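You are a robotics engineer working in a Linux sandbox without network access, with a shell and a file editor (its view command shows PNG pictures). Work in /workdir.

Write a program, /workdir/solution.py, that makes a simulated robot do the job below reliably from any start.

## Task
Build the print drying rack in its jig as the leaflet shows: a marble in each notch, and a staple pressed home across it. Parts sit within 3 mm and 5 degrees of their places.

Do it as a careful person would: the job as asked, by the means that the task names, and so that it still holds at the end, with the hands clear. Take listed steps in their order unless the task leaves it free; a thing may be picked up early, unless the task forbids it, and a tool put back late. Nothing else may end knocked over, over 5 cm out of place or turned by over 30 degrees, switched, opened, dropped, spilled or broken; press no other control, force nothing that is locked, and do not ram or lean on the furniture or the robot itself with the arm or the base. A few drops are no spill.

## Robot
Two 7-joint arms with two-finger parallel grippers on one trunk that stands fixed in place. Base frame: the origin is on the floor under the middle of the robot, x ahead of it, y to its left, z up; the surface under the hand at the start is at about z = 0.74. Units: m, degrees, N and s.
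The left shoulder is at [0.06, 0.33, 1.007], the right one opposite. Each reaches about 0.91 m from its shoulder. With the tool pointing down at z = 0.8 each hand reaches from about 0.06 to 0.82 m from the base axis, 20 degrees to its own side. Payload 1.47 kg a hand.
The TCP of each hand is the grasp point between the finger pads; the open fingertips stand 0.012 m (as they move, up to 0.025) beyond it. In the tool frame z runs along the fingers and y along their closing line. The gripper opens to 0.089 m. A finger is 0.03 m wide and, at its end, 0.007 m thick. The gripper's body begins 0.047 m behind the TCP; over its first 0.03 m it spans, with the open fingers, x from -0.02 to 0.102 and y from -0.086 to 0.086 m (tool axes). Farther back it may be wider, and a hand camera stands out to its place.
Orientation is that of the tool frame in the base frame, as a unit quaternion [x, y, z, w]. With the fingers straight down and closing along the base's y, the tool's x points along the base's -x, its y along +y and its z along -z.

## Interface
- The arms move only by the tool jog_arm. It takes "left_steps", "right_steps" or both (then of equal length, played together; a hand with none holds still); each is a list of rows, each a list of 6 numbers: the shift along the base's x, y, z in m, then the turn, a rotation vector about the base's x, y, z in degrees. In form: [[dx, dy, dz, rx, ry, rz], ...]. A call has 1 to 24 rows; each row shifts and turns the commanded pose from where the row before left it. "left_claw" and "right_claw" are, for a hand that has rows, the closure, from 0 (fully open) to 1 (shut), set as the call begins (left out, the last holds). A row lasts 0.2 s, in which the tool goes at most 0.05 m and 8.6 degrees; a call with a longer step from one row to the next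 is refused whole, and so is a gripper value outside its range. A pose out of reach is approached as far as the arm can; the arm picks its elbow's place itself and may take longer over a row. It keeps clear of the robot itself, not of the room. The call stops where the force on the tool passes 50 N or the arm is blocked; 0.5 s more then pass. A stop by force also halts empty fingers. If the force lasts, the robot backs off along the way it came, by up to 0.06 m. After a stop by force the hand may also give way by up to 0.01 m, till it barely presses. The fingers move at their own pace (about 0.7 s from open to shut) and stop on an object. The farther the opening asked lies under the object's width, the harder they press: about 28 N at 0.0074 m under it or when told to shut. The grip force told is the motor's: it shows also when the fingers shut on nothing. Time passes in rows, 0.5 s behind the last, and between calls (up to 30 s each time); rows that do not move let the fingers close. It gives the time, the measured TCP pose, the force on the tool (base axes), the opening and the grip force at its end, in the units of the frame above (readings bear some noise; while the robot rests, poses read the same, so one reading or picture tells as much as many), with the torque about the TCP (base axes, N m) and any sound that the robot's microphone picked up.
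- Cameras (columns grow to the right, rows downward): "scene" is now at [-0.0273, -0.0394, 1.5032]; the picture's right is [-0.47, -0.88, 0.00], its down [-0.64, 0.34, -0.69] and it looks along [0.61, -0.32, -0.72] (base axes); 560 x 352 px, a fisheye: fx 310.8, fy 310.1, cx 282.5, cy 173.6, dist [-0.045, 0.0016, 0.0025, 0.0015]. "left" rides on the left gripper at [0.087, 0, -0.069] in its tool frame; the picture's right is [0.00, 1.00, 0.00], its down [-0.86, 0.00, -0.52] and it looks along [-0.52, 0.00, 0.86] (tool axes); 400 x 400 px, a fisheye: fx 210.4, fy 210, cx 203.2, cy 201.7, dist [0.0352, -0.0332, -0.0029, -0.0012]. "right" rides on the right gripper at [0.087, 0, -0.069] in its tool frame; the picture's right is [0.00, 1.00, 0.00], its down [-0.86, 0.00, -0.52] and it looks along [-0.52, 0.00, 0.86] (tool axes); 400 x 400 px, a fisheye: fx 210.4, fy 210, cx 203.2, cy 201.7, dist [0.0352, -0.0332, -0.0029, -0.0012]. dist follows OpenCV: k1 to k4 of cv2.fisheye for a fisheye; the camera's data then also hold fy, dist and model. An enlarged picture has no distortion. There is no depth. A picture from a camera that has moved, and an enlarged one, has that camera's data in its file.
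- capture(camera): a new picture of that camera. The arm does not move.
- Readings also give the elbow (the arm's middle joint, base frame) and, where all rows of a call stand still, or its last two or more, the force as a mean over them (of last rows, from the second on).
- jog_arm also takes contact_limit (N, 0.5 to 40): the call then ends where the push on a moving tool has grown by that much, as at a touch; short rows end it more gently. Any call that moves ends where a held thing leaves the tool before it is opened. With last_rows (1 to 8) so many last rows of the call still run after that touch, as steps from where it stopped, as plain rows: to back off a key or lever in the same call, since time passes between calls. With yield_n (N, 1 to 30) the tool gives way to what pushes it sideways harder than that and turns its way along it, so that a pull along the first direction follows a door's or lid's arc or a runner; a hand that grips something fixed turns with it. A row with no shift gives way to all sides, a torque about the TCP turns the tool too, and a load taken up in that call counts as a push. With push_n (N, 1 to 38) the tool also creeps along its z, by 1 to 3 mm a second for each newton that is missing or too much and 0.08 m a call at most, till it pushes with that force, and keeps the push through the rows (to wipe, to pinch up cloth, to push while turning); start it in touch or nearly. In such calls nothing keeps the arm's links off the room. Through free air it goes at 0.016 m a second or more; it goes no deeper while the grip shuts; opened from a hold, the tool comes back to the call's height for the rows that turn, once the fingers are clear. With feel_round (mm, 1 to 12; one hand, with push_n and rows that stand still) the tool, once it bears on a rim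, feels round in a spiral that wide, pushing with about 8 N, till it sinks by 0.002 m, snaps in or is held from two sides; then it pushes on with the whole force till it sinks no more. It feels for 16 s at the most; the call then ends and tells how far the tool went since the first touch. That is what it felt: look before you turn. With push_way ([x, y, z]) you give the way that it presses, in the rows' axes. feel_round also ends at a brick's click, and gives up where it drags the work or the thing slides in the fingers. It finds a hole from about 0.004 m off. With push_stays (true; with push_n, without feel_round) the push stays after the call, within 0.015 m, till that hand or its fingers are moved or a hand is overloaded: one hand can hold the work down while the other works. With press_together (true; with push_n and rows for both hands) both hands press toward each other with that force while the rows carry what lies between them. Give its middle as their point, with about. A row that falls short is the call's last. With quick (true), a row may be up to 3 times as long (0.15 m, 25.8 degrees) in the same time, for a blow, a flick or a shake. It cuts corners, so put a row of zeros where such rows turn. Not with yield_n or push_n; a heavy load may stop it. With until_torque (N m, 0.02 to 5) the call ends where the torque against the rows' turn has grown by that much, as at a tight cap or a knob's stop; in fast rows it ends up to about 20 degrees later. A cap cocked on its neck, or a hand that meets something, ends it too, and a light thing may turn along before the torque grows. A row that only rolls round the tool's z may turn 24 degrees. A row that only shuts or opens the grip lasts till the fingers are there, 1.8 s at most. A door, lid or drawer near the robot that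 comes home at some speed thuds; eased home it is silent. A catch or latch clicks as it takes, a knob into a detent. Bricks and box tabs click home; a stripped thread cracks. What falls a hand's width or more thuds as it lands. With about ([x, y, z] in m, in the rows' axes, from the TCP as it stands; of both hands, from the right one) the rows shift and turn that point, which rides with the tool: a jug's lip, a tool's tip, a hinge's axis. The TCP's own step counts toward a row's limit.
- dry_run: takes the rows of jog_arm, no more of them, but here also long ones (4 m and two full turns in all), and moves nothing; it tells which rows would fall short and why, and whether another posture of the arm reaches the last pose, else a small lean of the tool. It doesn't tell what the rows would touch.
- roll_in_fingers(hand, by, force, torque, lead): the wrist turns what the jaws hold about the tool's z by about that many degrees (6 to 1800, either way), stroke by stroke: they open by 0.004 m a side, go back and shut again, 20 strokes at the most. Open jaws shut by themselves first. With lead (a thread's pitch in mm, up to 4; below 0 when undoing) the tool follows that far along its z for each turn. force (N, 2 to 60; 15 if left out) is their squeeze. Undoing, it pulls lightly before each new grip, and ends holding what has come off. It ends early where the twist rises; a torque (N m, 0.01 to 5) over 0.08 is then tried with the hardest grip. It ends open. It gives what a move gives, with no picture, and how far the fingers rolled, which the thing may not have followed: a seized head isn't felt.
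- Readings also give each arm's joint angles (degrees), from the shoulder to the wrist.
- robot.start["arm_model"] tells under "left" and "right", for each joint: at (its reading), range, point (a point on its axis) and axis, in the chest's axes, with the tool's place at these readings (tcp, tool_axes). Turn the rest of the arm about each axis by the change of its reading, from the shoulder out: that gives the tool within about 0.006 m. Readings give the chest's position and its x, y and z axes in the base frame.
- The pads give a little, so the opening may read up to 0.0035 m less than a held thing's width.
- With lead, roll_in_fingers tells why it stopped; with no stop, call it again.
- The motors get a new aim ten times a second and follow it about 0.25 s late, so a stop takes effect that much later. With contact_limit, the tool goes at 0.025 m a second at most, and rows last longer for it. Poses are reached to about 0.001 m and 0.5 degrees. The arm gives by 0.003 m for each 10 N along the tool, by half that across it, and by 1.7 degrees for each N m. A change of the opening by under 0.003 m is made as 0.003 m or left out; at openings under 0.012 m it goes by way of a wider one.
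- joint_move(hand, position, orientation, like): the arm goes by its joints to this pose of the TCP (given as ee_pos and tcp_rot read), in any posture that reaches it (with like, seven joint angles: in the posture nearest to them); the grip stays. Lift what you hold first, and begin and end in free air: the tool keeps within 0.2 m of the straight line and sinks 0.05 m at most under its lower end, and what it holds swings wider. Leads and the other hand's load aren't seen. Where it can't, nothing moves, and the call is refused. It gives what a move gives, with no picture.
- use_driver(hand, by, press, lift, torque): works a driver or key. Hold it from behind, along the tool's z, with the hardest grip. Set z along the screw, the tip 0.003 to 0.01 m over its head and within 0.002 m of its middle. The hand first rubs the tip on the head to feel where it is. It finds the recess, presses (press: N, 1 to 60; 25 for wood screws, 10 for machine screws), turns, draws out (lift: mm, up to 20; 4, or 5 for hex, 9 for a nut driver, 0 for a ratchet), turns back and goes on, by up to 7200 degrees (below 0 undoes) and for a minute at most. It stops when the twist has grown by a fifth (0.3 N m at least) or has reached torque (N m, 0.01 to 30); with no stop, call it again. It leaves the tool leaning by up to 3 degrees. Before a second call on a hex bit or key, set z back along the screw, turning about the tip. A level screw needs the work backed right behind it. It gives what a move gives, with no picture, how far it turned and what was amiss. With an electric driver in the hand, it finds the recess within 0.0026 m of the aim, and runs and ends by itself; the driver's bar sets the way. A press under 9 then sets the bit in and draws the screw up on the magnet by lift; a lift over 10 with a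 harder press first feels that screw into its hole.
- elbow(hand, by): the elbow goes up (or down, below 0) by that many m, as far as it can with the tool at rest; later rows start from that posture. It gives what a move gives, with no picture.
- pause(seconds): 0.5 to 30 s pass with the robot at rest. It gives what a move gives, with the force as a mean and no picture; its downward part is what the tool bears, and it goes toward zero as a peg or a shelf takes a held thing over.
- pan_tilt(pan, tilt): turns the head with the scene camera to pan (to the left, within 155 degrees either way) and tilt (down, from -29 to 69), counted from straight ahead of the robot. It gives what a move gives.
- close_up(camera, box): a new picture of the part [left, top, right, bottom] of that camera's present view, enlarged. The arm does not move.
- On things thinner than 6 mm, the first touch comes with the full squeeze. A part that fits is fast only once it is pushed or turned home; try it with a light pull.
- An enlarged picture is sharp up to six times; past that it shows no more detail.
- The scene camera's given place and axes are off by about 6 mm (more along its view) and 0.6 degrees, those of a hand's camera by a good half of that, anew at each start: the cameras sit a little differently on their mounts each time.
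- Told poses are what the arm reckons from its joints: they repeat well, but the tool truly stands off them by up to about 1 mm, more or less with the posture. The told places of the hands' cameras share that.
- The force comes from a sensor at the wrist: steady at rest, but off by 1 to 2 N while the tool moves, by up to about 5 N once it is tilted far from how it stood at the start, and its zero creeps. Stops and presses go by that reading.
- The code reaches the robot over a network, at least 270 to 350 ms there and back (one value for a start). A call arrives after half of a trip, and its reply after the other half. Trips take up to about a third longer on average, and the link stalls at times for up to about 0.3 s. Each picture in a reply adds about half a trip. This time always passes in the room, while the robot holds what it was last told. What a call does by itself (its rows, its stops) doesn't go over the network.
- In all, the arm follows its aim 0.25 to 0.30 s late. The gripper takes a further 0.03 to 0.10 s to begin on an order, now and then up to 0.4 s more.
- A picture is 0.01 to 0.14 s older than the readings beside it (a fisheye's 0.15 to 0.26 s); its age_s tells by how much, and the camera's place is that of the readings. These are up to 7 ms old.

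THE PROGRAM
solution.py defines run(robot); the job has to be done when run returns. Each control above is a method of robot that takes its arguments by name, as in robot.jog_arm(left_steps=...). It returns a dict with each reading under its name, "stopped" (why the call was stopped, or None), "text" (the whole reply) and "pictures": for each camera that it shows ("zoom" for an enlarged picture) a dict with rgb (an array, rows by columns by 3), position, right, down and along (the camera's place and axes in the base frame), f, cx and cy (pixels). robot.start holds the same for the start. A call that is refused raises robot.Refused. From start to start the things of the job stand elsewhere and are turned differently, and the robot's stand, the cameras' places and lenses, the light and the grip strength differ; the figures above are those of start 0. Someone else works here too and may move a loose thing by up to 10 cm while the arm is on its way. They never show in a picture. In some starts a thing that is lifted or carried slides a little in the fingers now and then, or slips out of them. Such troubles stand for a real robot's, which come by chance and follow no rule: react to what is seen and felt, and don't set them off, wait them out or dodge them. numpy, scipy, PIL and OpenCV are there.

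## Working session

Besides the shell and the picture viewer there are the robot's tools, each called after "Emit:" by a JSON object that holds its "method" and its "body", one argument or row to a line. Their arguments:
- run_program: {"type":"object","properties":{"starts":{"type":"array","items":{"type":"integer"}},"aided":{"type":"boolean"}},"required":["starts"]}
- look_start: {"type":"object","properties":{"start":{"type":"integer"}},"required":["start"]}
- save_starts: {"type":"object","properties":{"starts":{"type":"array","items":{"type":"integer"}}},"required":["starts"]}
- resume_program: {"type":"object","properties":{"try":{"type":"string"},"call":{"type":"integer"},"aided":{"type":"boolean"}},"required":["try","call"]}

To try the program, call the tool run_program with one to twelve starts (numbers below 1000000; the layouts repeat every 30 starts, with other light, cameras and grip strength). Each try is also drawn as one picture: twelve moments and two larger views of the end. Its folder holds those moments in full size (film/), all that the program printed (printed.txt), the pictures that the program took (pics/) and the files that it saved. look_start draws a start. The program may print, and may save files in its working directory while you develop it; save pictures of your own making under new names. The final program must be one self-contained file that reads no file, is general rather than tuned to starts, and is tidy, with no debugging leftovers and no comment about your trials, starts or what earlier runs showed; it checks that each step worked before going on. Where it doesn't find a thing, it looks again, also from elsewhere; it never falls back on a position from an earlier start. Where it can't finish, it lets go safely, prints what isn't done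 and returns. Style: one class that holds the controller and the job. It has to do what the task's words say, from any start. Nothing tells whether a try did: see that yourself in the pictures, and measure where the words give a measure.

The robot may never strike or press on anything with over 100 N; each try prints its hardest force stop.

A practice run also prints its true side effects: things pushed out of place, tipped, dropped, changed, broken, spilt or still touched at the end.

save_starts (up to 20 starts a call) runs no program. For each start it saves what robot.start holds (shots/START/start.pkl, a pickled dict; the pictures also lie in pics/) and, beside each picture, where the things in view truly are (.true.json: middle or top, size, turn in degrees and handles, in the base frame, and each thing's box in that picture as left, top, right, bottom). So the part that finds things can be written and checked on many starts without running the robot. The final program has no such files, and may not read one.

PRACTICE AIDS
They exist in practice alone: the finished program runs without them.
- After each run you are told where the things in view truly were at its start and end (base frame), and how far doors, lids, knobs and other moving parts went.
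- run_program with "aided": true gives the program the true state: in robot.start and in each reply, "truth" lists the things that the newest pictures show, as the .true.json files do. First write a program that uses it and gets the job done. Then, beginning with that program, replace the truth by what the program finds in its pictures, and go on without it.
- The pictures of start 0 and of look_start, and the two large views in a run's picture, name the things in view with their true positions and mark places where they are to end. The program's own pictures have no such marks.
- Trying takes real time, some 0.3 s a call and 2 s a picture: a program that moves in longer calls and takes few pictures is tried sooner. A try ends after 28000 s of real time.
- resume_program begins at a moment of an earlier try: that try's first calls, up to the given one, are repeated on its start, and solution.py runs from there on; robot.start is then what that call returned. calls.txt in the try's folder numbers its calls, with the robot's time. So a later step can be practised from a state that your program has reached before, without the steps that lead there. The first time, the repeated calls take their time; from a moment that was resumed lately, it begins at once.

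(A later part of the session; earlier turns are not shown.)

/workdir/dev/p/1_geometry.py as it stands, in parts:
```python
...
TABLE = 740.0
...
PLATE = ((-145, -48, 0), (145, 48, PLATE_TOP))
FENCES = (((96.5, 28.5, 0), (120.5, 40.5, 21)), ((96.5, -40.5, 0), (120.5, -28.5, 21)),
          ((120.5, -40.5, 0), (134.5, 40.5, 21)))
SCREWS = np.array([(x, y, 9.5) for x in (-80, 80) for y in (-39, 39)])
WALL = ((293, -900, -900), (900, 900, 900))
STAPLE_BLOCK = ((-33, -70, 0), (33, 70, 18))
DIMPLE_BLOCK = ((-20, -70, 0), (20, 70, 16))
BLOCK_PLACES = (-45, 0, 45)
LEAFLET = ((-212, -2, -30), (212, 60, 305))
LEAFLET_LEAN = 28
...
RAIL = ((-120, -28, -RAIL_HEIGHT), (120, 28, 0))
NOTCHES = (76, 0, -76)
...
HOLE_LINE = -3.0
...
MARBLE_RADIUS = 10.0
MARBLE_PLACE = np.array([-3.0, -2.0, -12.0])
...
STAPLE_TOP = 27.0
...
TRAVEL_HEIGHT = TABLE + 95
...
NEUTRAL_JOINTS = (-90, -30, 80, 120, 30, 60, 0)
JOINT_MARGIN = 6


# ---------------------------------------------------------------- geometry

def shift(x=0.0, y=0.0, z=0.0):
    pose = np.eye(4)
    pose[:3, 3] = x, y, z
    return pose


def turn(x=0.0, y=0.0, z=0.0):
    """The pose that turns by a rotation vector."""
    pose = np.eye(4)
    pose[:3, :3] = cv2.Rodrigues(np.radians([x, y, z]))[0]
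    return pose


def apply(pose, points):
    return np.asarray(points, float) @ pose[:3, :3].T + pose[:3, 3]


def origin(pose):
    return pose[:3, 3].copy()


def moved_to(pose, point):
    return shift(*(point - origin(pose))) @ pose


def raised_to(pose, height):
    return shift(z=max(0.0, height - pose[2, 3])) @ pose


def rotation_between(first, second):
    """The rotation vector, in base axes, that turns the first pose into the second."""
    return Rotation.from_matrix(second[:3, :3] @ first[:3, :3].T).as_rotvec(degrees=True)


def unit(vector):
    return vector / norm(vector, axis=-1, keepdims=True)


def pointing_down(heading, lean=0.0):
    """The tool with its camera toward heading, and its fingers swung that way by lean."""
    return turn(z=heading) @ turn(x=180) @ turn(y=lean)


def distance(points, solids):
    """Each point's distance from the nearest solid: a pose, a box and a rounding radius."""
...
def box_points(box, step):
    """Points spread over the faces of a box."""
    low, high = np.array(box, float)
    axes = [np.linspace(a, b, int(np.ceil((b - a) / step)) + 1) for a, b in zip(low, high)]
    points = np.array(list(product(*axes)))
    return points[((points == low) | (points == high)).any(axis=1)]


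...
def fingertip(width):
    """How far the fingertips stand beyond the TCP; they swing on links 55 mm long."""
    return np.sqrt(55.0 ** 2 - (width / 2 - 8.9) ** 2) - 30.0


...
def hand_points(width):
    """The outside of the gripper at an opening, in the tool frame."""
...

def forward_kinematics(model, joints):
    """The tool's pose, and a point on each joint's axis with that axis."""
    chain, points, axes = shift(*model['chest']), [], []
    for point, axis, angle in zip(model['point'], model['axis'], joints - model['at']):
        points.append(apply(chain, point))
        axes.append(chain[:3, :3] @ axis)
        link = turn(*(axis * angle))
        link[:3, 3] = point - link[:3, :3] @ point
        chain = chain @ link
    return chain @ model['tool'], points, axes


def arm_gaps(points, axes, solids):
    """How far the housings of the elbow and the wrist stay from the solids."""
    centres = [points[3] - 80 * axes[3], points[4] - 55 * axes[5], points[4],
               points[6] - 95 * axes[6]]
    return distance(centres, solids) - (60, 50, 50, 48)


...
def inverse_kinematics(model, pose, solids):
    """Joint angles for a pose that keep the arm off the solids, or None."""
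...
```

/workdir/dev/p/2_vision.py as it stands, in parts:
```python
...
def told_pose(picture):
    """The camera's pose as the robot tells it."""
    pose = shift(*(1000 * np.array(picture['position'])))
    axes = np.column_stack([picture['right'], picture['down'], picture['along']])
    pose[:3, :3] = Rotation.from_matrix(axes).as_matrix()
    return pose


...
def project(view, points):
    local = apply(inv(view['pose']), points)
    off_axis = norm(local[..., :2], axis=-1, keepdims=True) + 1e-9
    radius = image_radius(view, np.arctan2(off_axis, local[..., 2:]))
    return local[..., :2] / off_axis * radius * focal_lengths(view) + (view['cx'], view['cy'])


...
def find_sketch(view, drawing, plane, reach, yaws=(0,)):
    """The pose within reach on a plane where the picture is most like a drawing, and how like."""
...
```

View /workdir/dev/a.png

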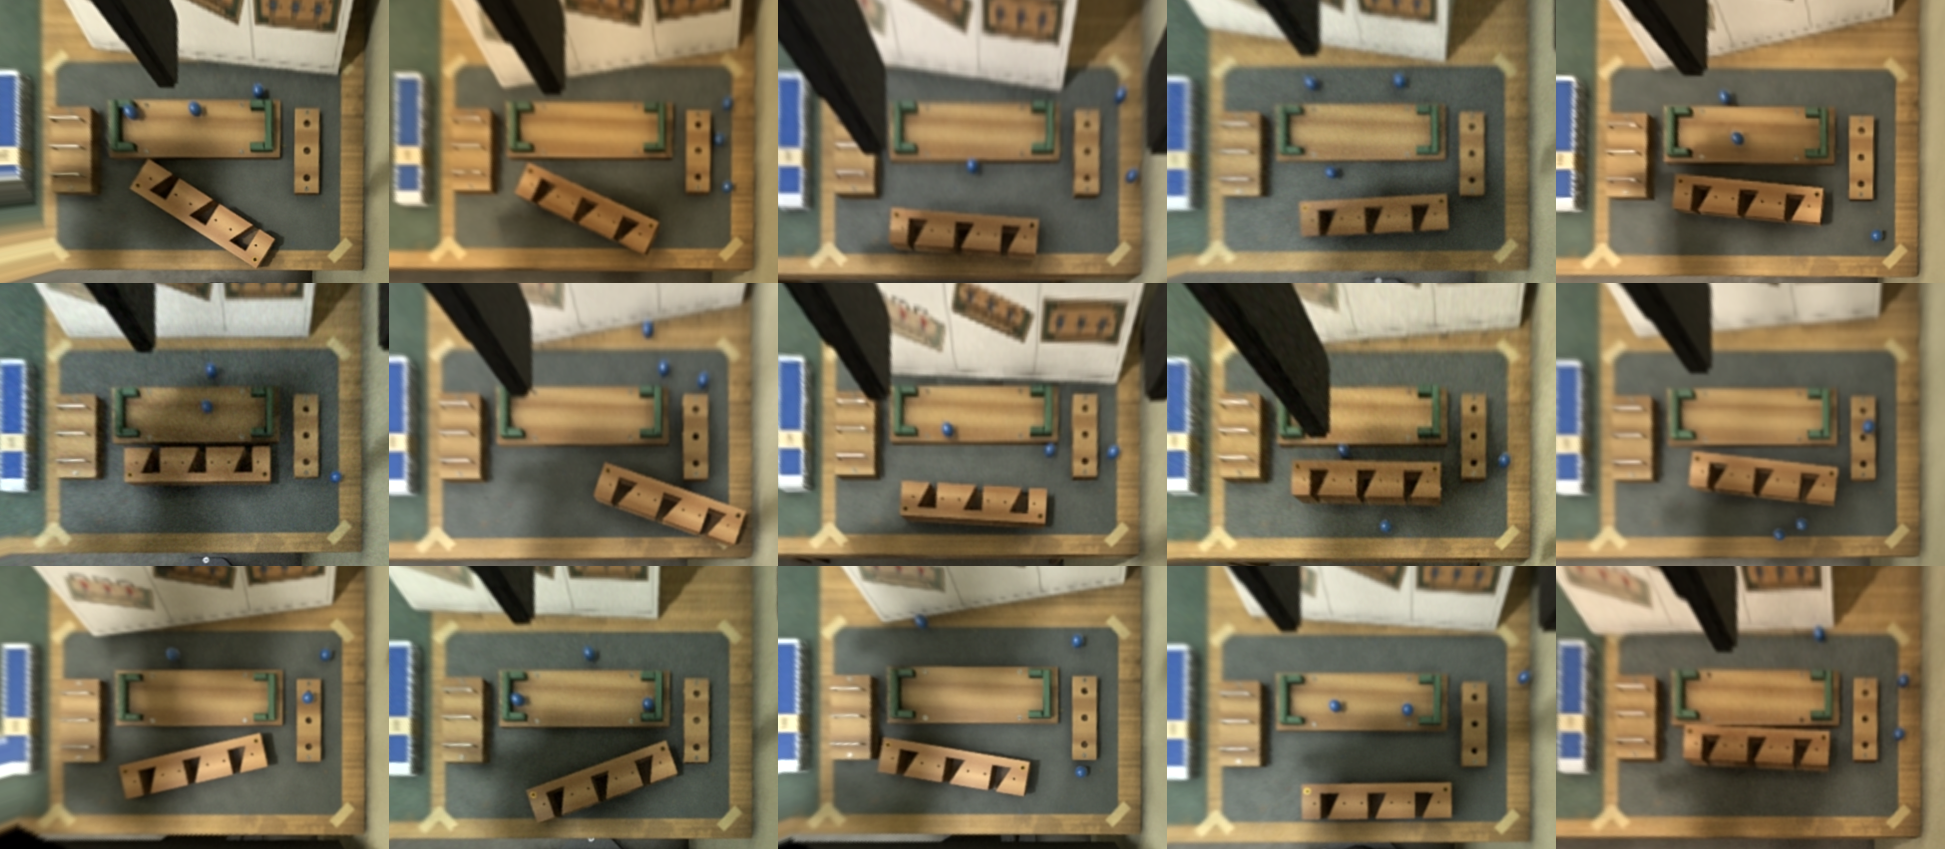

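```bash
cd /workdir/dev/p && cat > 3_control.py <<'EOF'
class RackBuilder:
    """Drives the right arm through the steps of the leaflet, checking each of them."""

    def __init__(self, robot):
        self.robot = robot
        self.reading = dict(robot.start)
        self.arm = arm_model(robot.start)
        self.lens = robot.start['pictures']['right']
        self.camera = inv(self.tool) @ told_pose(self.lens)
        self.mount_error = np.eye(4)
        self.jig = self.rail = self.leaflet = self.staple_block = self.dimple_block = None
        self.marbles = []
        self.load = np.empty((0, 3))
        self.snaps = 0

    # ------------------------------------------------------------ readings

    def send(self, control, **arguments):
        reply = getattr(self.robot, control)(**arguments)
        self.reading.update(reply)
        self.snaps += any(line.startswith('heard') and 'snap' in line
                          for line in reply['text'].splitlines())
        return reply

    @property
    def tool(self):
        pose = shift(*(1000 * np.array(self.reading['right_ee_pos'])))
        pose[:3, :3] = Rotation.from_quat(self.reading['right_tcp_rot']).as_matrix()
        return pose

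    @property
    def width(self):
        return 1000 * self.reading['right_width']

    @property
    def force(self):
        return np.array(self.reading['right_wrist_force'])

    def holds(self, width):
        return -4.5 < self.width - width < 2.5

    # ------------------------------------------------------------ room to move

    def fixtures(self):
        """The solids that stay where they are."""
        solids = [(self.jig, PLATE, 0), (self.jig, WALL, 0)]
        solids += [(self.jig @ turn(z=yaw), fence, 0) for fence in FENCES for yaw in (0, 180)]
        others = ((self.staple_block, STAPLE_BLOCK, 0), (self.dimple_block, DIMPLE_BLOCK, 0),
                  (self.leaflet, LEAFLET, 0))
        return solids + [solid for solid in others if solid[0] is not None]

    def obstacles(self):
        solids = self.fixtures()
        solids += [(self.staple_block @ shift(y=y), ((-24, 0, 0), (24, 0, STAPLE_TOP - 2)), 2)
                   for y in BLOCK_PLACES if self.staple_block is not None]
        solids += [(shift(*marble), np.zeros((2, 3)), MARBLE_RADIUS) for marble in self.marbles]
        return solids + ([] if self.rail is None else [(self.rail, RAIL, 0)])

    def posture(self, pose):
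        return inverse_kinematics(self.arm, pose, self.fixtures())

    def way_is_clear(self, goal):
        """Whether the hand, its load and the arm stay clear on the way to these joint angles."""
        start, solids = np.array(self.reading['right_joint angles']), self.obstacles()
        body, gaps = np.vstack([hand_points(round(self.width)), self.load]), []
        for joints in np.linspace(start, goal, 8 + int(np.abs(goal - start).max() / 5)):
            tool, points, axes = forward_kinematics(self.arm, joints)
            placed = apply(tool, body)
            gaps.append(min(distance(placed, solids).min(), placed[:, 2].min() - TABLE - 15,
                            arm_gaps(points, axes, solids).min()))
        return min(gaps) >= min(14, gaps[0] - 2, gaps[-1] - 2)

    # ------------------------------------------------------------ motion

    def jog(self, rows, **options):
        """Play rows of shifts and turns; tells whether they ran to their end."""
        steps = np.array(rows, float) / (1000, 1000, 1000, 1, 1, 1)
        return not self.send('jog_arm', right_steps=steps.tolist(), **options)['stopped']

    def set_fingers(self, width):
        self.jog(np.zeros((2, 6)), right_claw=float(np.clip(1 - width / 89, 0, 1)))

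    def slide(self, goal, speed=60.0, touch=None):
        """Go straight to a pose nearby; with touch, stop at a push of that many newtons."""
        way = np.r_[origin(goal) - origin(self.tool), rotation_between(self.tool, goal)]
        count = int(np.clip(np.ceil(max(norm(way[:3]) / (0.2 * speed), norm(way[3:]) / 4)), 1, 23))
        options = {} if touch is None else {'contact_limit': touch}
        return self.jog([way / count] * count + [np.zeros(6)], **options)

    def rise(self, height, speed=60.0):
        return self.slide(shift(z=height) @ self.tool, speed)

    def swing(self, pose):
        """Go to a pose by the joints, if the way is clear."""
        joints = self.posture(pose)
        if joints is None or not self.way_is_clear(joints):
            return False
        try:
            reply = self.send('joint_move', hand='right', position=(origin(pose) / 1000).tolist(),
                              orientation=Rotation.from_matrix(pose[:3, :3]).as_quat().tolist(),
                              like=joints.tolist())
        except self.robot.Refused:
            return False
        require(not reply['stopped'], 'the arm was stopped on its way')
        return True

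    def travel(self, goal):
        """Go to a pose in free air, if need be by way of the open space in front of the jig."""
        if self.swing(goal):
            return
        height = max(TRAVEL_HEIGHT, min(self.tool[2, 3], goal[2, 3]))
        if self.tool[2, 3] < height - 2:
            require(self.slide(raised_to(self.tool, height)), 'the arm was stopped on its way up')
        hub = apply(self.jig, (-30, -80, height - TABLE))
        route = [moved_to(self.tool, hub), moved_to(goal, hub), raised_to(goal, height), goal]
        while route:
            reached = next((i for i in reversed(range(len(route))) if self.swing(route[i])), None)
            require(reached is not None, 'the arm has no clear way')
            route = route[reached + 1:]

    def best_pose(self, choices, widths, solids, least=1.0):
        """The cheapest of the (cost, pose) choices that is in reach and leaves the hand room."""
        body = np.vstack([hand_points(width) for width in widths])
        slack = np.where(body[:, 2] < -20, 0.5, 1.0)
        scored = []
        for cost, pose in choices:
            room = (distance(apply(pose, body), solids) * slack).min()
            if room >= least:
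                scored.append((cost + 40 / (min(room, 10) + 1), pose))
        for _, pose in sorted(scored, key=lambda choice: choice[0]):
            if all(self.posture(pose @ shift(z=-back)) is not None for back in (0, HOVER)):
                return pose
        return None

    # ------------------------------------------------------------ looking

    def view_of(self, picture):
        return dict(picture, pose=told_pose(picture) @ self.mount_error)

    def look(self):
        """A wide picture from the hand."""
        return self.view_of(self.robot.capture(camera='right')['pictures']['right'])

    def look_at(self, points, margin):
        """An enlarged picture from the hand that shows the points with a margin round them."""
        wide = dict(self.lens, pose=self.tool @ self.camera @ self.mount_error)
        around = np.reshape(points, (-1, 1, 3)) + margin * np.vstack([np.eye(3), -np.eye(3)])
        pixels = project(wide, around.reshape(-1, 3))
        size = np.array(wide['rgb'].shape[1::-1])
        half = np.clip(np.ptp(pixels, axis=0).max(), size.min() / 6, size.min() * 0.7) / 2
        middle = np.clip((pixels.min(axis=0) + pixels.max(axis=0)) / 2, half, size - half)
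        box = np.r_[middle - half, middle + half].round().astype(int).tolist()
        return self.view_of(self.robot.close_up(camera='right', box=box)['pictures']['zoom'])

EOF
python3 - <<'EOF'
s=open('1_geometry.py').read()
s=s.replace('''def forward_kinematics(model, joints):''','''def arm_model(start):
    told = start['arm_model']['right']
    tool = shift(*(1000 * np.array(told['tcp'])))
    tool[:3, :3] = np.transpose(told['tool_axes'])
    chest = shift(*(1000 * np.array(start['chest position'])))
    chest[:3, :3] = np.transpose(start['chest axes'])
    return {'chest': chest, 'tool': tool, 'point': 1000 * np.array(told['point']),
            'axis': unit(np.array(told['axis'])), 'at': np.array(told['at']),
            'range': np.array(told['range'])}


def forward_kinematics(model, joints):''').replace("shift(*model['chest']), [], []","model['chest'], [], []")
s=s.replace('''JOINT_MARGIN = 6
''','''JOINT_MARGIN = 6
HOVER = 60.0


def require(condition, trouble):
    if not condition:
        raise RuntimeError(trouble)
''')
open('1_geometry.py','w').write(s)
EOF
cat > ../rec.py <<'EOF'


# ======== practice harness (not part of the program) ========
import pickle, sys, traceback
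np.set_printoptions(precision=1, suppress=True, linewidth=200)
class Rec:
    def __init__(s, robot):
        s.r = robot; s.start = robot.start; s.Refused = robot.Refused; s.log = []; s.calls = []
        s.state = {k: v for k, v in robot.start.items() if k not in ('pictures', 'text', 'truth')}
        s.truth = robot.start.get('truth'); s.n = 0; s.b = None
    def things(s, w):
        T = s.truth or []
        T = T if isinstance(T, list) else T['things']
        return [(np.array(t['centre']) * 1e3, t['yaw'], t['tilt']) for t in T if w in t['name']]
    def __getattr__(s, name):
        f = getattr(s.r, name)
        def call(**k):
            who = '>'.join(x.name for x in traceback.extract_stack() if x.name in dir(RackBuilder) + dir(type(s.b)) and x.name not in ('send', 'jog', 'build', 'persist'))
            try: r = f(**k)
            except s.r.Refused as e:
                print('REFUSED', who, e); raise
            s.n += 1
            s.state.update({k: v for k, v in r.items() if k not in ('pictures', 'text', 'truth')})
            if r.get('truth') is not None: s.truth = r['truth']
            extra = [l for l in r['text'].split('\n') if l.startswith('heard')]
            s.calls.append(dict(n=s.n, name=name, who=who, args=k, state=dict(s.state), truth=r.get('truth')))
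            if r.get('pictures'):
                p = r['pictures'].get('zoom') or r['pictures'][k['camera']]
                s.log.append(dict(name=who, n=s.n, cam=k['camera'], pic=p, state=dict(s.state), truth=r.get('truth'),
                                  vars={a: np.copy(getattr(s.b, a)) for a in ('mount_error', 'jig', 'rail', 'leaflet', 'staple_block', 'dimple_block', 'marbles', 'camera')}))
                print(f'#{s.n} pic{len(s.log) - 1}', who)
            else:
                print(f'#{s.n} t{r["t"]}', who, np.array(r['right_ee_pos']) * 1e3, 'F', np.array(r['right_wrist_force']), 'w', round(r['right_width'] * 1e3, 1), r['right_grip_force'],
                      ('STOP ' + r['stopped'][:110]) if r['stopped'] else '', *extra)
            return r
        return call
def run(robot):
    r = Rec(robot)
    try:
        r.b = globals().get('Aided', RackBuilder)(r); r.b.build()
    except Exception:
        print(traceback.format_exc())
    finally:
        pickle.dump(r.log, open('out.pkl', 'wb')); pickle.dump(r.calls, open('calls.pkl', 'wb'))
EOF
cat > ../e5.py <<'EOF'

class Aided(RackBuilder):
    def T(s,w): return s.robot.things(w)
    def rail_truth(s):
        r=s.T('notched')
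        if not r: return None
        c,y,t=r[0]; return shift(*c)@turn(z=y)@shift(z=13)
    def survey(s):
        if s.width>5: s.set_fingers(0)
        s.travel(s.jig@shift(10,10,250)@pointing_down(285,10)); s.look()
        s.marbles=[m[0] for m in s.T('marble')]; r=s.rail_truth()
        if r is not None: s.rail=r
        l=s.T('rack leaflet')
        if l: c,y,_=l[0]; s.leaflet=shift(c[0],c[1],TABLE)@turn(z=y)@shift(y=-92)@turn(x=-LEAFLET_LEAN)
        print('SURVEY',[apply(inv(s.jig),m) for m in s.marbles],s.T('notched'))
    def inhand(s,w,tag):
        L=[(apply(inv(s.tool),c),y,t) for c,y,t in s.T(w)]
        if not L: print('INHAND',w,tag,None); return None
        x=min(L,key=lambda a:norm(a[0])); print('INHAND',w,tag,*x); return x[0]
    def pick_marble(s,m):
        s.marbles=[x for x in s.marbles if x is not m]
        sol=[o for o in s.obstacles() if distance(m-(0,0,11),[o])>0]
        ch=[]
        for h,l,x in product(range(0,360,15),(0,-12,12,-22,22,35),(0,-4,4,-8,8)):
            pose=moved_to(s.jig@pointing_down(h,l),m)@shift(-x,0,5-fingertip(20))
            if apply(pose,hand_points(20))[:,2].min()>m[2]-9: ch.append((abs(l)/6+abs(x)/2+abs((h+180)%360-180)/180,pose))
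        g=s.best_pose(ch,(20,27),sol); require(g is not None,'no grasp')
        print('GRASP',(inv(s.jig)@g)[:3,0].round(2).tolist(),apply(inv(g),m))
        s.set_fingers(27); s.travel(g@shift(z=-HOVER)); s.look_at(m,25)
        require(any(norm(c-m)<2 for c,_,_ in s.T('marble')),'MOVED marble')
        ok=s.slide(g,25,touch=5)
        if not ok: s.slide(g@shift(z=-HOVER)); require(0,'BUMP')
        s.look_at(m,20); s.set_fingers(10); s.look_at(m,20); s.inhand('marble','grip')
        s.slide(g@shift(z=-HOVER)); require(s.holds(20),'LOST marble')
    def drop_marble(s,place,h):
        p=apply(s.tool,(0,0,20)); s.look_at(p,20); x=s.inhand('marble','lifted')
        g=moved_to(s.jig@pointing_down(h),place)@shift(*-x)
        s.travel(shift(z=25)@g); s.look_at(apply(s.tool,x),35); s.inhand('marble','over'); require(s.holds(20),'LOST marble')
        s.slide(shift(z=5)@g,25,touch=4); s.look_at(apply(s.tool,x),32); x=s.inhand('marble','low'); require(s.holds(20),'LOST marble')
        g=moved_to(s.jig@pointing_down(h),place)@shift(-x[0],0,-x[2])
        s.slide(g,10,touch=3); s.set_fingers(27); s.rise(25)
    def rail_step(s):
        s.survey()
        for m in s.marbles:
            if (np.abs(apply(inv(s.jig),m)[:2])<(135,50)).all():
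                free=[apply(s.dimple_block,(0,y,24.5)) for y in BLOCK_PLACES]; free=[p for p in free if all(norm(p-x)>30 for x in s.marbles)]
                s.pick_marble(m); s.drop_marble(free[0],300); return False
        rail=s.rail; s.rail=None
        ch=[(abs(x)/15+(h>0)*.5,rail@shift(x,0,-15+fingertip(56))@pointing_down(h)) for x in (0,15,-30,35,-45,50) for h in (0,180)]
        g=s.best_pose(ch,(56,68),s.obstacles()); s.rail=rail; require(g is not None,'no rail grasp')
        s.set_fingers(68); s.travel(g@shift(z=-HOVER)); s.look(); s.look_at(apply(rail,[(-110,0,0),(110,0,0)]),20)
        require(norm(origin(s.rail_truth())-origin(rail))<2,'MOVED rail')
        if not s.slide(g,25,touch=5): s.slide(g@shift(z=-HOVER)); require(0,'BUMP')
        s.set_fingers(0); s.look(); s.inhand('notched','grip'); held=inv(g)@rail; s.rail=None; s.load=apply(held,box_points(RAIL,20))
        try:
            s.rise(55,30); s.look(); s.inhand('notched','lift'); require(s.holds(56),'LOST rail')
            seat=s.jig@shift(z=35); s.travel(shift(z=35)@seat@inv(held)); s.look(); s.look_at(apply(s.tool,[(20,0,8),(110,0,8)]),20); x=s.inhand('notched','over'); require(s.holds(56),'LOST rail')
            held[0,3]=x[0]
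            s.slide(shift(z=16)@seat@inv(held),25,touch=5); s.look(); s.inhand('notched','low')
            s.slide(shift(z=-3)@seat@inv(held),10,touch=10); s.look(); s.inhand('notched','in')
        finally: s.load=np.empty((0,3))
        s.set_fingers(68); s.rise(60); s.look(); s.look_at(apply(seat,[(-110,0,0),(110,0,0)]),20); s.rail=s.rail_truth(); print(s.T('notched'))
        require(norm(origin(s.rail)-origin(seat))<2,'not seated'); return True
    def marble_step(s,n):
        s.survey(); place=apply(s.rail,MARBLE_PLACE+(n,0,0))
        free=[m for m in s.marbles if distance(m,[(s.rail,RAIL,0)])>0]; require(free,'no marble')
        s.pick_marble(free[0]); s.drop_marble(place+(0,0,18),0)
        s.travel(moved_to(s.jig@pointing_down(0),place+(0,0,70))@shift(-80)); s.look_at(place,32)
        print('MARBLE ERR',min((apply(inv(s.rail),c)-MARBLE_PLACE-(n,0,0) for c,_,_ in s.T('marble')),key=norm,default=None)); return True
    def staple_step(s,n,y):
        bar=s.staple_block@shift(0,y,STAPLE_TOP-1.5); z=fingertip(51)-7.5
        g=bar@pointing_down(270)@shift(z=-z)
        if s.posture(g) is None: g=g@turn(z=180)
        ends=lambda:apply(s.tool,[(0,-27,z),(0,27,z+20)])
        s.set_fingers(62); s.travel(g@shift(z=-40)); s.look_at(apply(bar,[(-33,0,0),(33,0,0)]),12)
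        require(s.slide(g,25,touch=5),'BUMP'); s.look_at(ends(),8); s.set_fingers(35); s.look_at(ends(),8); s.inhand('staple','grip')
        s.rise(20,20); s.rise(45); s.look_at(ends(),8); s.inhand('staple','lift'); require(s.holds(51),'LOST staple')
        home=s.rail@shift(n,HOLE_LINE,19.5)
        g=s.best_pose([(c,home@pointing_down(h)@shift(z=-z)) for c,h in ((0,270),(1,90))],(51,),s.fixtures())
        s.travel(shift(z=20)@g); s.look_at(ends(),12); s.inhand('staple','over'); require(s.holds(51),'LOST staple')
        s.slide(shift(z=3)@g,25,touch=3); s.look_at(ends(),8); s.inhand('staple','low')
        ok=s.slide(shift(z=-10)@g,8,touch=8); s.look_at(ends(),8); s.inhand('staple','in')
        if not ok:
            print('STUCK'); r=s.send('jog_arm',right_steps=[[0]*6]*3,push_n=8,feel_round=3); print(r['text'][-300:]); s.look_at(ends(),8); s.inhand('staple','felt')
        s.set_fingers(60); s.rise(16); s.look_at(ends(),12); s.set_fingers(0); f0=s.force
        top=moved_to(g,apply(s.rail,(n,HOLE_LINE,3+fingertip(0)))); k=s.snaps
        s.slide(shift(z=-2)@top,8,touch=3); gone=np.zeros(3)
        while s.snaps==k and (s.force-f0)[2]<42 and gone[2]>-45:
            step=np.r_[0.3*(s.force-f0)[:2],-2]; gone+=step; s.jog([np.r_[step,0,0,0],np.zeros(6)])
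        s.jog([np.r_[-gone/6,0,0,0]]*6+[(0,0,3,0,0,0)]*8)
        place=apply(s.rail,MARBLE_PLACE+(n,0,0)); s.travel(moved_to(g,place+(0,0,70))@shift(-80)); s.look_at(place,32)
        print('STAPLE',s.snaps-k,gone,[(apply(inv(s.rail),c),y,t) for c,y,t in s.T('staple')],[apply(inv(s.rail),c)-MARBLE_PLACE for c,_,_ in s.T('marble')]); return True
    def persist(s,f,*a,n=5):
        for i in range(n):
            try:
                if f(*a): return
            except RuntimeError as e:
                print('SETBACK',e); s.look(); print([(t,s.T(t)) for t in ('marble','notched','staple')])
                s.set_fingers(s.width+10); s.slide(raised_to(s.tool,TRAVEL_HEIGHT))
        require(n==1,'gave up')
    def build(s):
        d=(np.array([.38,.27,1.06])-s.reading['left_ee_pos'])/10
        s.send('jog_arm',left_steps=[[*map(float,d),0,0,0]]*10)
        j,_=find_sketch(s.view_of(s.lens),JIG_SKETCH,shift(550,-250,755)@turn(z=-90),(250,250))
        s.jig=shift(*(np.round((j[:2,3]-(35,-5))/50)*50+(35,-5)),TABLE)@turn(z=-90)
        s.staple_block=s.jig@shift(-200,-40); s.dimple_block=s.jig@shift(190,-40)
        s.survey()
        for u,v,z,h in ((-110,-20,110,0),(-20,-20,110,0),(20,-20,110,180),(110,-20,110,180)):
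            s.travel(s.jig@shift(u,v,z)@pointing_down(h)); s.look_at(apply(s.jig,SCREWS),15)
        s.persist(s.rail_step,n=8)
        for n in NOTCHES: s.persist(s.marble_step,n)
        for n,y in zip(NOTCHES,BLOCK_PLACES): s.persist(s.staple_step,n,y,n=1)
        s.survey()
EOF
cd /workdir && cat dev/p/1_*.py dev/p/2_*.py dev/p/3_*.py dev/e5.py dev/rec.py > solution.py && python3 -c "import solution" && df -h /workdir | tail -1
```

```text
/dev/vda        252G  1.6G   80G   2% /
```

Emit:
{"method": "run_program", "body": {
  "starts": [0,7],
  "aided": true
}}

```text
start 0: the program ran to its end; ended at 449 s after 261 calls; force stops 0; side effects: none; picture: runs/008_start0/film.png
truly, at the start (base frame, m): notched rail middle [0.437, -0.227, 0.753], turned 58.0 degrees; blue marble middle [0.646, -0.314, 0.75], turned -158.0 degrees; blue marble middle [0.604, -0.108, 0.759], turned -129.0 degrees; blue marble middle [0.609, -0.212, 0.759], turned 47.0 degrees; wire staple middle [0.5, -0.005, 0.757], turned -90.0 degrees; wire staple middle [0.545, -0.005, 0.757], turned -90.0 degrees; wire staple middle [0.59, -0.005, 0.757], turned -90.0 degrees; white sample box right front ear middle [0.478, 0.187, 0.741], turned to -0.0 degrees (shut 90.0, open 0.0); blue bundle middle [0.565, 0.105, 0.748], turned 0.0 degrees; white sample box right side middle [0.565, 0.187, 0.741], turned to 0.0 degrees (shut 90.0, open 0.0); white sample box wall top middle [0.447, 0.34, 0.741], turned to -0.0 degrees (shut 90.0, open 0.0); white sample box inner wall middle [0.418, 0.34, 0.741], turned to -0.0 degrees (shut 90.0, open 0.0); white sample box front wall middle [0.477, 0.34, 0.741], turned to -0.0 degrees (shut 90.0, open 0.0); white sample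 box right back ear middle [0.653, 0.187, 0.741], turned to 0.0 degrees (shut 90.0, open 0.0); white sample box middle [0.565, 0.34, 0.741], turned -90.0 degrees; drying rack leaflet middle [0.798, -0.248, 0.873], turned -96.0 degrees
truly, at the end (base frame, m): notched rail middle [0.585, -0.205, 0.762], turned -90.0 degrees; blue marble middle [0.584, -0.278, 0.763], turned -67.0 degrees; blue marble middle [0.583, -0.203, 0.763], turned 25.0 degrees; blue marble middle [0.584, -0.125, 0.763], turned -71.0 degrees; wire staple middle [0.582, -0.281, 0.768], turned -90.0 degrees; wire staple middle [0.529, -0.197, 0.748], turned 28.0 degrees; wire staple middle [0.582, -0.129, 0.768], turned -90.0 degrees; drying rack leaflet middle [0.798, -0.248, 0.873], turned -96.0 degrees; white sample box inner wall middle [0.418, 0.34, 0.741], turned to -0.0 degrees (shut 90.0, open 0.0); white sample box wall top middle [0.447, 0.34, 0.741], turned to -0.0 degrees (shut 90.0, open 0.0); white sample box front wall middle [0.477, 0.34, 0.741], turned to -0.0 degrees (shut 90.0, open 0.0); white sample box right front ear middle [0.478, 0.187, 0.741], turned to -0.0 degrees (shut 90.0, open 0.0); white sample box middle [0.565, 0.34, 0.741], turned -90.0 degrees; white sample box right side middle [0.565, 0.187, 0.741], turned to 0.0 degrees (shut 90.0, open 0.0); blue bundle middle [0.565, 0.105, 0.748], turned 0.0 degrees; white sample box left front ear middle [0.478, 0.493, 0.741], turned to -0.0 degrees (shut 90.0, open 0.0)
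truly, parts that move: white sample box right front ear turns from 90 (shut) to 0 (open) degrees: -0 at the start, -0 to -0 on the way, -0 at the end; white sample box right side turns from 90 (shut) to 0 (open) degrees: 0 at the start, 0 to 0 on the way, 0 at the end; white sample box wall top turns from 90 (shut) to 0 (open) degrees: -0 at the start, -0 to -0 on the way, -0 at the end; white sample box inner wall turns from 90 (shut) to 0 (open) degrees: -0 at the start, -0 to -0 on the way, -0 at the end; white sample box front wall turns from 90 (shut) to 0 (open) degrees: -0 at the start, -0 to -0 on the way, -0 at the end; white sample box right back ear turns from 90 (shut) to 0 (open) degrees: 0 at the start, 0 to 0 on the way, 0 at the end; white sample box left front ear turns from 90 (shut) to 0 (open) degrees: -0 at the start, -0 to -0 on the way, -0 at the end; white sample box right lid wing turns from 90 (shut) to 0 (open) degrees: 0 at the start, 0 to 0 on the way, 0 at the end
_fingers [590.   -4.8 781.1] F [-0.6 -0.5  0.6] w 51.3 28.0 
#236 pic85 staple_step>look_at
INHAND staple grip [ 0.  -0.2 24.1] -90.0 0
#237 t409.3 staple_step>rise>slide [590.2  -4.6 800.6] F [-0.5  0.  -0.3] w 51.3 27.2 
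#238 t411.2 staple_step>rise>slide [590.1  -4.9 845.4] F [-0.7  0.2  0.1] w 51.3 28.2 
#239 pic86 staple_step>look_at
INHAND staple lift [ 0.1 -0.1 24.4] -90.0 0
#240 t413.4 staple_step>travel>swing [ 582.1 -129.2  829.4] F [-0.4  0.1  0.1] w 51.3 27.9 
#241 pic87 staple_step>look_at
INHAND staple over [ 0.1  0.1 24.4] -90.0 0
#242 t415.7 staple_step>slide [ 581.7 -129.1  812.1] F [-0.5 -0.5 -0.1] w 51.3 28.0 
#243 pic88 staple_step>look_at
INHAND staple low [-0.3  0.2 24.1] -90.0 0
#244 t418.9 staple_step>slide [ 582.  -128.7  799.1] F [-0.4 -0.2  0.1] w 51.3 27.7 
#245 pic89 staple_step>look_at
INHAND staple in [ 0.1 -0.3 24.1] -90.0 0
#246 t420.7 staple_step>set_fingers [ 582.1 -128.6  799.4] F [-0.3 -0.2  0.3] w 59.8 0.1 
#247 t422.2 staple_step>rise>slide [ 581.8 -128.4  815.6] F [-0.5  0.  -0.2] w 59.8 0.1 
#248 pic90 staple_step>look_at
#249 t424.3 staple_step>set_fingers [ 581.8 -128.4  815.4] F [-0.2 -0.1 -0.2] w 0.0 22.4 
#250 t427.2 staple_step>slide [ 582.2 -129.2  803. ] F [-0.3 -0.1  0.4] w 0.0 22.1 STOP stopped in row 11 (right hand): the force on the tool changed by as much as was asked; the commanded pose now 
#251 t428.5 staple_step [ 582.3 -129.2  802.8] F [-1.6 -0.5  3.5] w 0.0 21.9 
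#252 t429.8 staple_step [ 582.5 -129.1  802.6] F [-3.5 -1.2  7.2] w 0.0 21.7 
#253 t431.1 staple_step [ 582.4 -129.2  802.5] F [-2.7 -1.1  9.4] w 0.0 22.0 
#254 t432.3 staple_step [ 582.2 -129.3  802.6] F [-1.3 -0.7 10.1] w 0.0 21.8 
#255 t433.6 staple_step [ 582.3 -129.3  802.5] F [-2.5 -1.2 13.3] w 0.0 22.3 
#256 t434.8 staple_step [ 581.8 -129.5  801.5] F [-3.2 -0.8 15.5] w 0.0 22.1  heard: snap
#257 t438.4 staple_step [ 582.  -129.2  827. ] F [-0.3 -0.3 -0.2] w 0.0 22.3 
#258 t440.0 staple_step>travel>swing [ 663.2 -125.9  832.7] F [-0.2 -0.5  0.4] w 0.0 21.8 
#259 pic91 staple_step>look_at
STAPLE 1 [ -3.2  -1.3 -12. ] [(array([76., -3., -7.]), -90.0, 0), (array([ -8., -56., -27.]), 28.0, 78), (array([-76.,  -3.,  -7.]), -90.0, 0)] [array([76.,  1.,  0.]), array([1., 0., 0.]), array([-77.,   1.,   0.])]
#260 t448.3 survey>travel>swing [ 594.9 -214.8  990.1] F [-0.2 -0.2  0.3] w 0.0 22.2 
#261 pic92 survey>look
SURVEY [array([73., -1., 23.]), array([-2., -2., 23.]), array([-80.,  -1.,  23.])] [(array([ 585., -205.,  762.]), -90.0, 0)]

start 7: the program ran to its end; ended at 382 s after 207 calls; force stops 0; side effects: none; picture: runs/008_start7/film.png
truly, at the start (base frame, m): notched rail middle [0.474, -0.308, 0.753], turned 87.0 degrees; blue marble middle [0.568, -0.545, 0.75], turned -21.0 degrees; blue marble middle [0.599, -0.263, 0.759], turned -15.0 degrees; blue marble middle [0.571, -0.436, 0.75], turned -164.0 degrees; wire staple middle [0.55, -0.105, 0.757], turned -90.0 degrees; white sample box right front ear middle [0.528, 0.087, 0.741], turned to -0.0 degrees (shut 90.0, open 0.0); blue bundle middle [0.615, 0.005, 0.748], turned 0.0 degrees; white sample box inner wall middle [0.468, 0.24, 0.741], turned to -0.0 degrees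 (shut 90.0, open 0.0); white sample box right side middle [0.615, 0.087, 0.741], turned to 0.0 degrees (shut 90.0, open 0.0); white sample box wall top middle [0.497, 0.24, 0.741], turned to -0.0 degrees (shut 90.0, open 0.0); white sample box front wall middle [0.527, 0.24, 0.741], turned to -0.0 degrees (shut 90.0, open 0.0)
truly, at the end (base frame, m): notched rail middle [0.636, -0.305, 0.762], turned -90.0 degrees; blue marble middle [0.635, -0.378, 0.763], turned 159.0 degrees; blue marble middle [0.635, -0.301, 0.763], turned -135.0 degrees; blue marble middle [0.634, -0.225, 0.763], turned 106.0 degrees; wire staple middle [0.633, -0.381, 0.768], turned -90.0 degrees; wire staple middle [0.633, -0.305, 0.768], turned -90.0 degrees; wire staple middle [0.65, -0.093, 0.759], turned -151.0 degrees; drying rack leaflet middle [0.798, -0.345, 0.873], turned -92.0 degrees; white sample box inner wall middle [0.468, 0.24, 0.741], turned to -0.0 degrees (shut 90.0, open 0.0); white sample box wall top middle [0.497, 0.24, 0.741], turned to -0.0 degrees (shut 90.0, open 0.0); white sample box front wall middle [0.527, 0.24, 0.741], turned to -0.0 degrees (shut 90.0, open 0.0); white sample box left front ear middle [0.528, 0.393, 0.741], turned to -0.0 degrees (shut 90.0, open 0.0); white sample box right front ear middle [0.528, 0.087, 0.741], turned to -0.0 degrees (shut 90.0, open 0.0); white sample box middle [0.615, 0.24, 0.741], turned -90.0 degrees; blue bundle middle [0.615, 0.005, 0.748], turned 0.0 degrees; white sample box left side middle [0.615, 0.393, 0.741], turned to 0.0 degrees (shut 90.0, open 0.0)
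truly, parts that move: white sample box right front ear turns from 90 (shut) to 0 (open) degrees: -0 at the start, -0 to -0 on the way, -0 at the end; white sample box inner wall turns from 90 (shut) to 0 (open) degrees: -0 at the start, -0 to -0 on the way, -0 at the end; white sample box right side turns from 90 (shut) to 0 (open) degrees: 0 at the start, 0 to 0 on the way, 0 at the end; white sample box wall top turns from 90 (shut) to 0 (open) degrees: -0 at the start, -0 to -0 on the way, -0 at the end; white sample box front wall turns from 90 (shut) to 0 (open) degrees: -0 at the start, -0 to -0 on the way, -0 at the end; white sample box left front ear turns from 90 (shut) to 0 (open) degrees: -0 at the start, -0 to -0 on the way, -0 at the end; white sample box left side turns from 90 (shut) to 0 (open) degrees: 0 at the start, 0 to 0 on the way, 0 at the end; white sample box right back ear turns from 90 (shut) to 0 (open) degrees: 0 at the start, 0 to 0 on the way, 0 at the end
04.9  803.3] F [-0.8  0.3  5.6] w 0.0 22.1 
#185 t336.8 staple_step [ 634.1 -305.   803. ] F [-1.7  0.1  8.9] w 0.0 21.8 
#186 t338.1 staple_step [ 634.  -305.   802.8] F [-2.5 -0.2 11.8] w 0.0 21.9 
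#187 t339.4 staple_step [ 633.7 -305.   802.1] F [-3.4 -0.3 13.6] w 0.0 22.0  heard: snap
#188 t343.2 staple_step [ 633.3 -304.7  827.4] F [-0.1 -0.3 -0.6] w 0.0 21.7 
#189 t344.9 staple_step>travel>swing [ 714.  -301.9  832.3] F [-0.2 -0.1 -0.5] w 0.0 21.6 
#190 pic70 staple_step>look_at
STAPLE 1 [ -1.6   0.1 -10. ] [(array([76., -3., -7.]), -90.0, 0), (array([ 0., -3., -7.]), -90.0, 0), (array([-200.,    4.,  -18.]), -90.0, 0)] [array([76.,  1.,  0.]), array([-1.,  1.,  0.]), array([-77.,   0.,   0.])]
#191 t347.4 staple_step>set_fingers [ 713.9 -302.2  833. ] F [-0.1  0.1 -0.5] w 61.9 0.1 
#192 t349.9 staple_step>travel>swing [ 554.7 -274.8  835.5] F [ 0.4  0.2 -0.5] w 61.9 0.0 
#193 t357.8 staple_step>travel>swing [ 640.5 -104.8  820.9] F [-0.3 -0.1 -0.3] w 61.9 0.0 
#194 pic71 staple_step>look_at
#195 t361.2 staple_step>slide [ 639.2 -105.2  780. ] F [0. 0. 0.] w 61.9 0.0 
#196 pic72 staple_step>look_at
#197 t363.4 staple_step>set_fingers [ 639.2 -105.2  780. ] F [-0.1  0.   0. ] w 51.2 28.1 
#198 pic73 staple_step>look_at
INHAND staple grip [-0.9  0.1 23. ] -90.0 0
#199 t366.1 staple_step>rise>slide [ 638.9 -105.5  800. ] F [ 0.1 -0.2 -0.6] w 51.2 27.8 
#200 t367.8 staple_step>rise>slide [ 639.4 -105.1  844.7] F [-0.3 -0.2 -0.4] w 35.2 0.1 STOP stopped in row 5 (right hand): the held thing left the tool; the commanded pose is now the measured one
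#201 pic74 staple_step>look_at
INHAND staple lift [-11.   11.7  85.7] -151.0 90
SETBACK LOST staple
#202 pic75 look
[('marble', [(array([ 635., -378.,  763.]), 159.0, 10), (array([ 635., -301.,  763.]), -135.0, 5), (array([ 634., -225.,  763.]), 106.0, 2)]), ('notched', [(array([ 636., -305.,  762.]), -90.0, 0)]), ('staple', [(array([ 633., -381.,  768.]), -90.0, 0), (array([ 633., -305.,  768.]), -90.0, 0), (array([650., -93., 759.]), -151.0, 90)])]
#203 t370.4 set_fingers [ 639.4 -105.2  844.6] F [-0.1  0.  -0.5] w 45.1 0.0 
#204 t371.7 slide [ 639.4 -105.1  844.7] F [-0.1 -0.2 -0.6] w 45.1 0.1 
#205 t373.4 survey>set_fingers [ 639.4 -105.1  844.7] F [-0.1  0.1 -0.4] w 0.0 21.4 
#206 t381.0 survey>travel>swing [ 644.7 -315.5  990.1] F [ 0.2  0.1 -0.9] w 0.0 21.4 
#207 pic76 survey>look
SURVEY [array([73.,  0., 23.]), array([-4.,  0., 23.]), array([-80.,  -1.,  23.])] [(array([ 636., -305.,  762.]), -90.0, 0)]
```

```bash
cd /workdir && for r in 008_start0 008_start7; do echo == $r; grep -E "INHAND|STOP|SETBACK|heard|REFUSED|MARBLE|STUCK|GRASP" runs/$r/printed.txt | grep -v "changed by as much" | sed -e 's/  */ /g' -e 's/INHAND //' | cut -c1-170 | awk '/^(marble|staple|notched)/{printf "%s; ", $0; next}{print ""; print}' | sed -e 's/marble //g' -e 's/staple //g' -e 's/notched //g' | grep -v '^$'; done; du -sh runs/008_start0
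```

```text
== 008_start0
GRASP [0.0, 1.0, 0.0] [ 8. 0. 20.]
grip [ 6.5 -0.1 20.2] -130.0 143; lifted [ 6.9 0.2 20.3] -130.0 143; over [ 6.5 0. 20.1] 80.0 143; low [ 6. 0.1 20.3] 80.0 143; 
GRASP [1.0, 0.0, 0.0] [ 0. 0. 20.]
grip [ 0.2 0.2 20. ] 47.0 0; lifted [-0.2 -0.1 19.9] 46.0 0; over [-0.9 0.2 18.7] -13.0 1; low [-0.1 0.2 18.4] -13.0 1; 
SETBACK BUMP
grip [-0.8 0.5 19.4] 57.0 0; 
#72 t127.6 rail_step>rise>slide [ 440.3 -186.5 819.3] F [-0.7 -0.1 -0.4] w 2.7 3.6 STOP stopped in row 9 (right hand): the held thing left the tool; the commanded pose is
lift [ 1.2 1.1 66.3] 59.0 0; 
SETBACK LOST rail
grip [ 1.6 -0.4 19.3] 59.0 0; lift [ 1.5 0. 19.7] 59.0 0; over [ 0.9 -0.7 19.4] -90.0 0; low [ 0.8 -0.4 18.6] -90.0 1; in [ 1.1 -0. 18.8] -90.0 0; 
GRASP [-0.0, -1.0, 0.0] [ 8. 0. 20.]
grip [ 8.3 0.1 20.2] -158.0 0; lifted [ 8.2 -0.1 20.6] -158.0 0; over [ 9.1 -0.1 19.9] -68.0 0; low [ 8.8 -0.3 19.9] -68.0 1; 
MARBLE ERR [0. 1. 0.]
GRASP [0.5, 0.87, 0.0] [ 0. -0. 20.]
grip [ 0.7 -0.6 18.9] 83.0 138; lifted [ 0.3 -0.3 20. ] 83.0 138; over [ 0.3 -0.1 19.2] 23.0 138; low [-0.3 -0.4 19.8] 23.0 138; 
MARBLE ERR [1. 1. 0.]
GRASP [0.5, 0.87, 0.0] [-0. -0. 20.]
grip [ 0.2 -0.4 20.3] -11.0 4; lifted [ 0.3 -0.4 20.9] -11.0 5; over [-0.8 -0.7 19.1] -71.0 5; low [-0.2 0. 18.6] -71.0 5; 
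MARBLE ERR [-1. 1. 0.]
grip [ 0. 0.3 23.4] -90.0 0; lift [-0.1 0.2 24.5] -90.0 0; over [ 0. 0.5 23.6] -90.0 0; low [ 0.1 -0.4 24.2] -90.0 0; in [ 0.2 0.1 23.3] -90.0 0; 
#186 t316.1 staple_step [ 582.1 -281. 801.7] F [-3. -0.4 9.4] w 0.0 22.1 heard: snap
grip [ 0.4 0.5 23.5] -90.0 0; lift [-0. -0.1 23.9] -90.0 1; over [ 0.8 0.3 22.5] -82.0 0; low [-0. -0.3 22.7] -82.0 0; in [ 0.3 0.5 22.2] -82.0 0; 
STUCK
#206 t359.9 staple_step [ 583.3 -209.6 800.4] F [-0.4 -0.5 0.3] w 35.4 0.0 STOP stopped in row 3 (right hand): the held thing left the tool; the commanded pose is now the
felt [54.7 11.8 52.2] 28.0 78; grip [ 0. -0.2 24.1] -90.0 0; lift [ 0.1 -0.1 24.4] -90.0 0; over [ 0.1 0.1 24.4] -90.0 0; low [-0.3 0.2 24.1] -90.0 0; in [ 0.1 -0.3 24.1] -90.0 0; 
#256 t434.8 staple_step [ 581.8 -129.5 801.5] F [-3.2 -0.8 15.5] w 0.0 22.1 heard: snap
== 008_start7
GRASP [1.0, 0.0, 0.0] [ 0. 0. 20.]
grip [-0.1 -0.5 20. ] -15.0 0; lifted [ 0.1 -0.2 20.6] -16.0 0; over [-0.4 0.2 20. ] -76.0 1; low [ 0. -0. 19.5] -75.0 0; grip [-0. 0.4 19.3] 87.0 0; lift [-0.2 -0. 19.8] 87.0 0; 
#43 t79.0 rail_step>travel>swing [ 534. -309.6 845.1] F [ 0.1 0.7 -0.1] w 0.0 16.8 STOP stopped (right hand): the held thing left the tool; the commanded pose is now the 
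SETBACK the arm was stopped on its way
grip [-0.2 -0.3 19.4] 43.0 3; lift [-0.5 0.3 19.5] 43.0 3; over [-1.1 -0.1 22.1] -89.0 2; low [-0.9 -0.3 22.4] -90.0 2; in [-1. -0.1 22.3] -90.0 0; 
GRASP [-0.98, 0.0, -0.21] [ 0. 0. 20.]
grip [-0.3 0.2 20.3] -21.0 0; lifted [-0.4 -0.2 20. ] -21.0 1; over [-0.2 -0.2 17. ] 159.0 12; low [-0. -0.5 16.8] 159.0 12; 
MARBLE ERR [0. 1. 0.]
GRASP [0.5, 0.87, 0.0] [-0. -0. 20.]
grip [ 0.1 -0.3 20.1] -76.0 5; lifted [-0.5 -0.2 20.1] -75.0 5; over [-0.1 -0.1 20. ] -135.0 5; low [ 0.3 -0.1 20.1] -136.0 5; 
MARBLE ERR [0. 1. 0.]
GRASP [0.0, 1.0, 0.0] [ 8. 0. 20.]
grip [ 8. -0.3 19.8] -164.0 0; lifted [ 8.2 -0.5 20.2] -164.0 0; over [ 9. -0.4 19.9] 106.0 0; low [ 8.1 0.6 19.4] 106.0 0; 
MARBLE ERR [-0. 0. 0.]
grip [ 0.2 -0.3 23. ] -90.0 0; lift [-0.2 0.2 23.3] -90.0 0; over [ 0.5 -0.1 23.4] -90.0 0; low [ 0.5 0.3 23.6] -90.0 1; in [ 0.3 0.4 22.8] -90.0 0; 
#157 t281.6 staple_step [ 632.9 -381.1 802. ] F [-2.3 -0.2 9.4] w 0.0 22.2 heard: snap
grip [-0.6 -0.3 24.3] -90.0 0; lift [ 0.2 -0.3 25. ] -90.0 0; over [-0.7 -0.1 25.1] -90.0 0; low [-1. 0.6 24.6] -90.0 0; in [-0.5 0.2 25.1] -90.0 1; 
#187 t339.4 staple_step [ 633.7 -305. 802.1] F [-3.4 -0.3 13.6] w 0.0 22.0 heard: snap
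grip [-0.9 0.1 23. ] -90.0 0; 
#200 t367.8 staple_step>rise>slide [ 639.4 -105.1 844.7] F [-0.3 -0.2 -0.4] w 35.2 0.1 STOP stopped in row 5 (right hand): the held thing left the tool; the commanded pos
lift [-11. 11.7 85.7] -151.0 90; 
SETBACK LOST staple
66M	runs/008_start0
```

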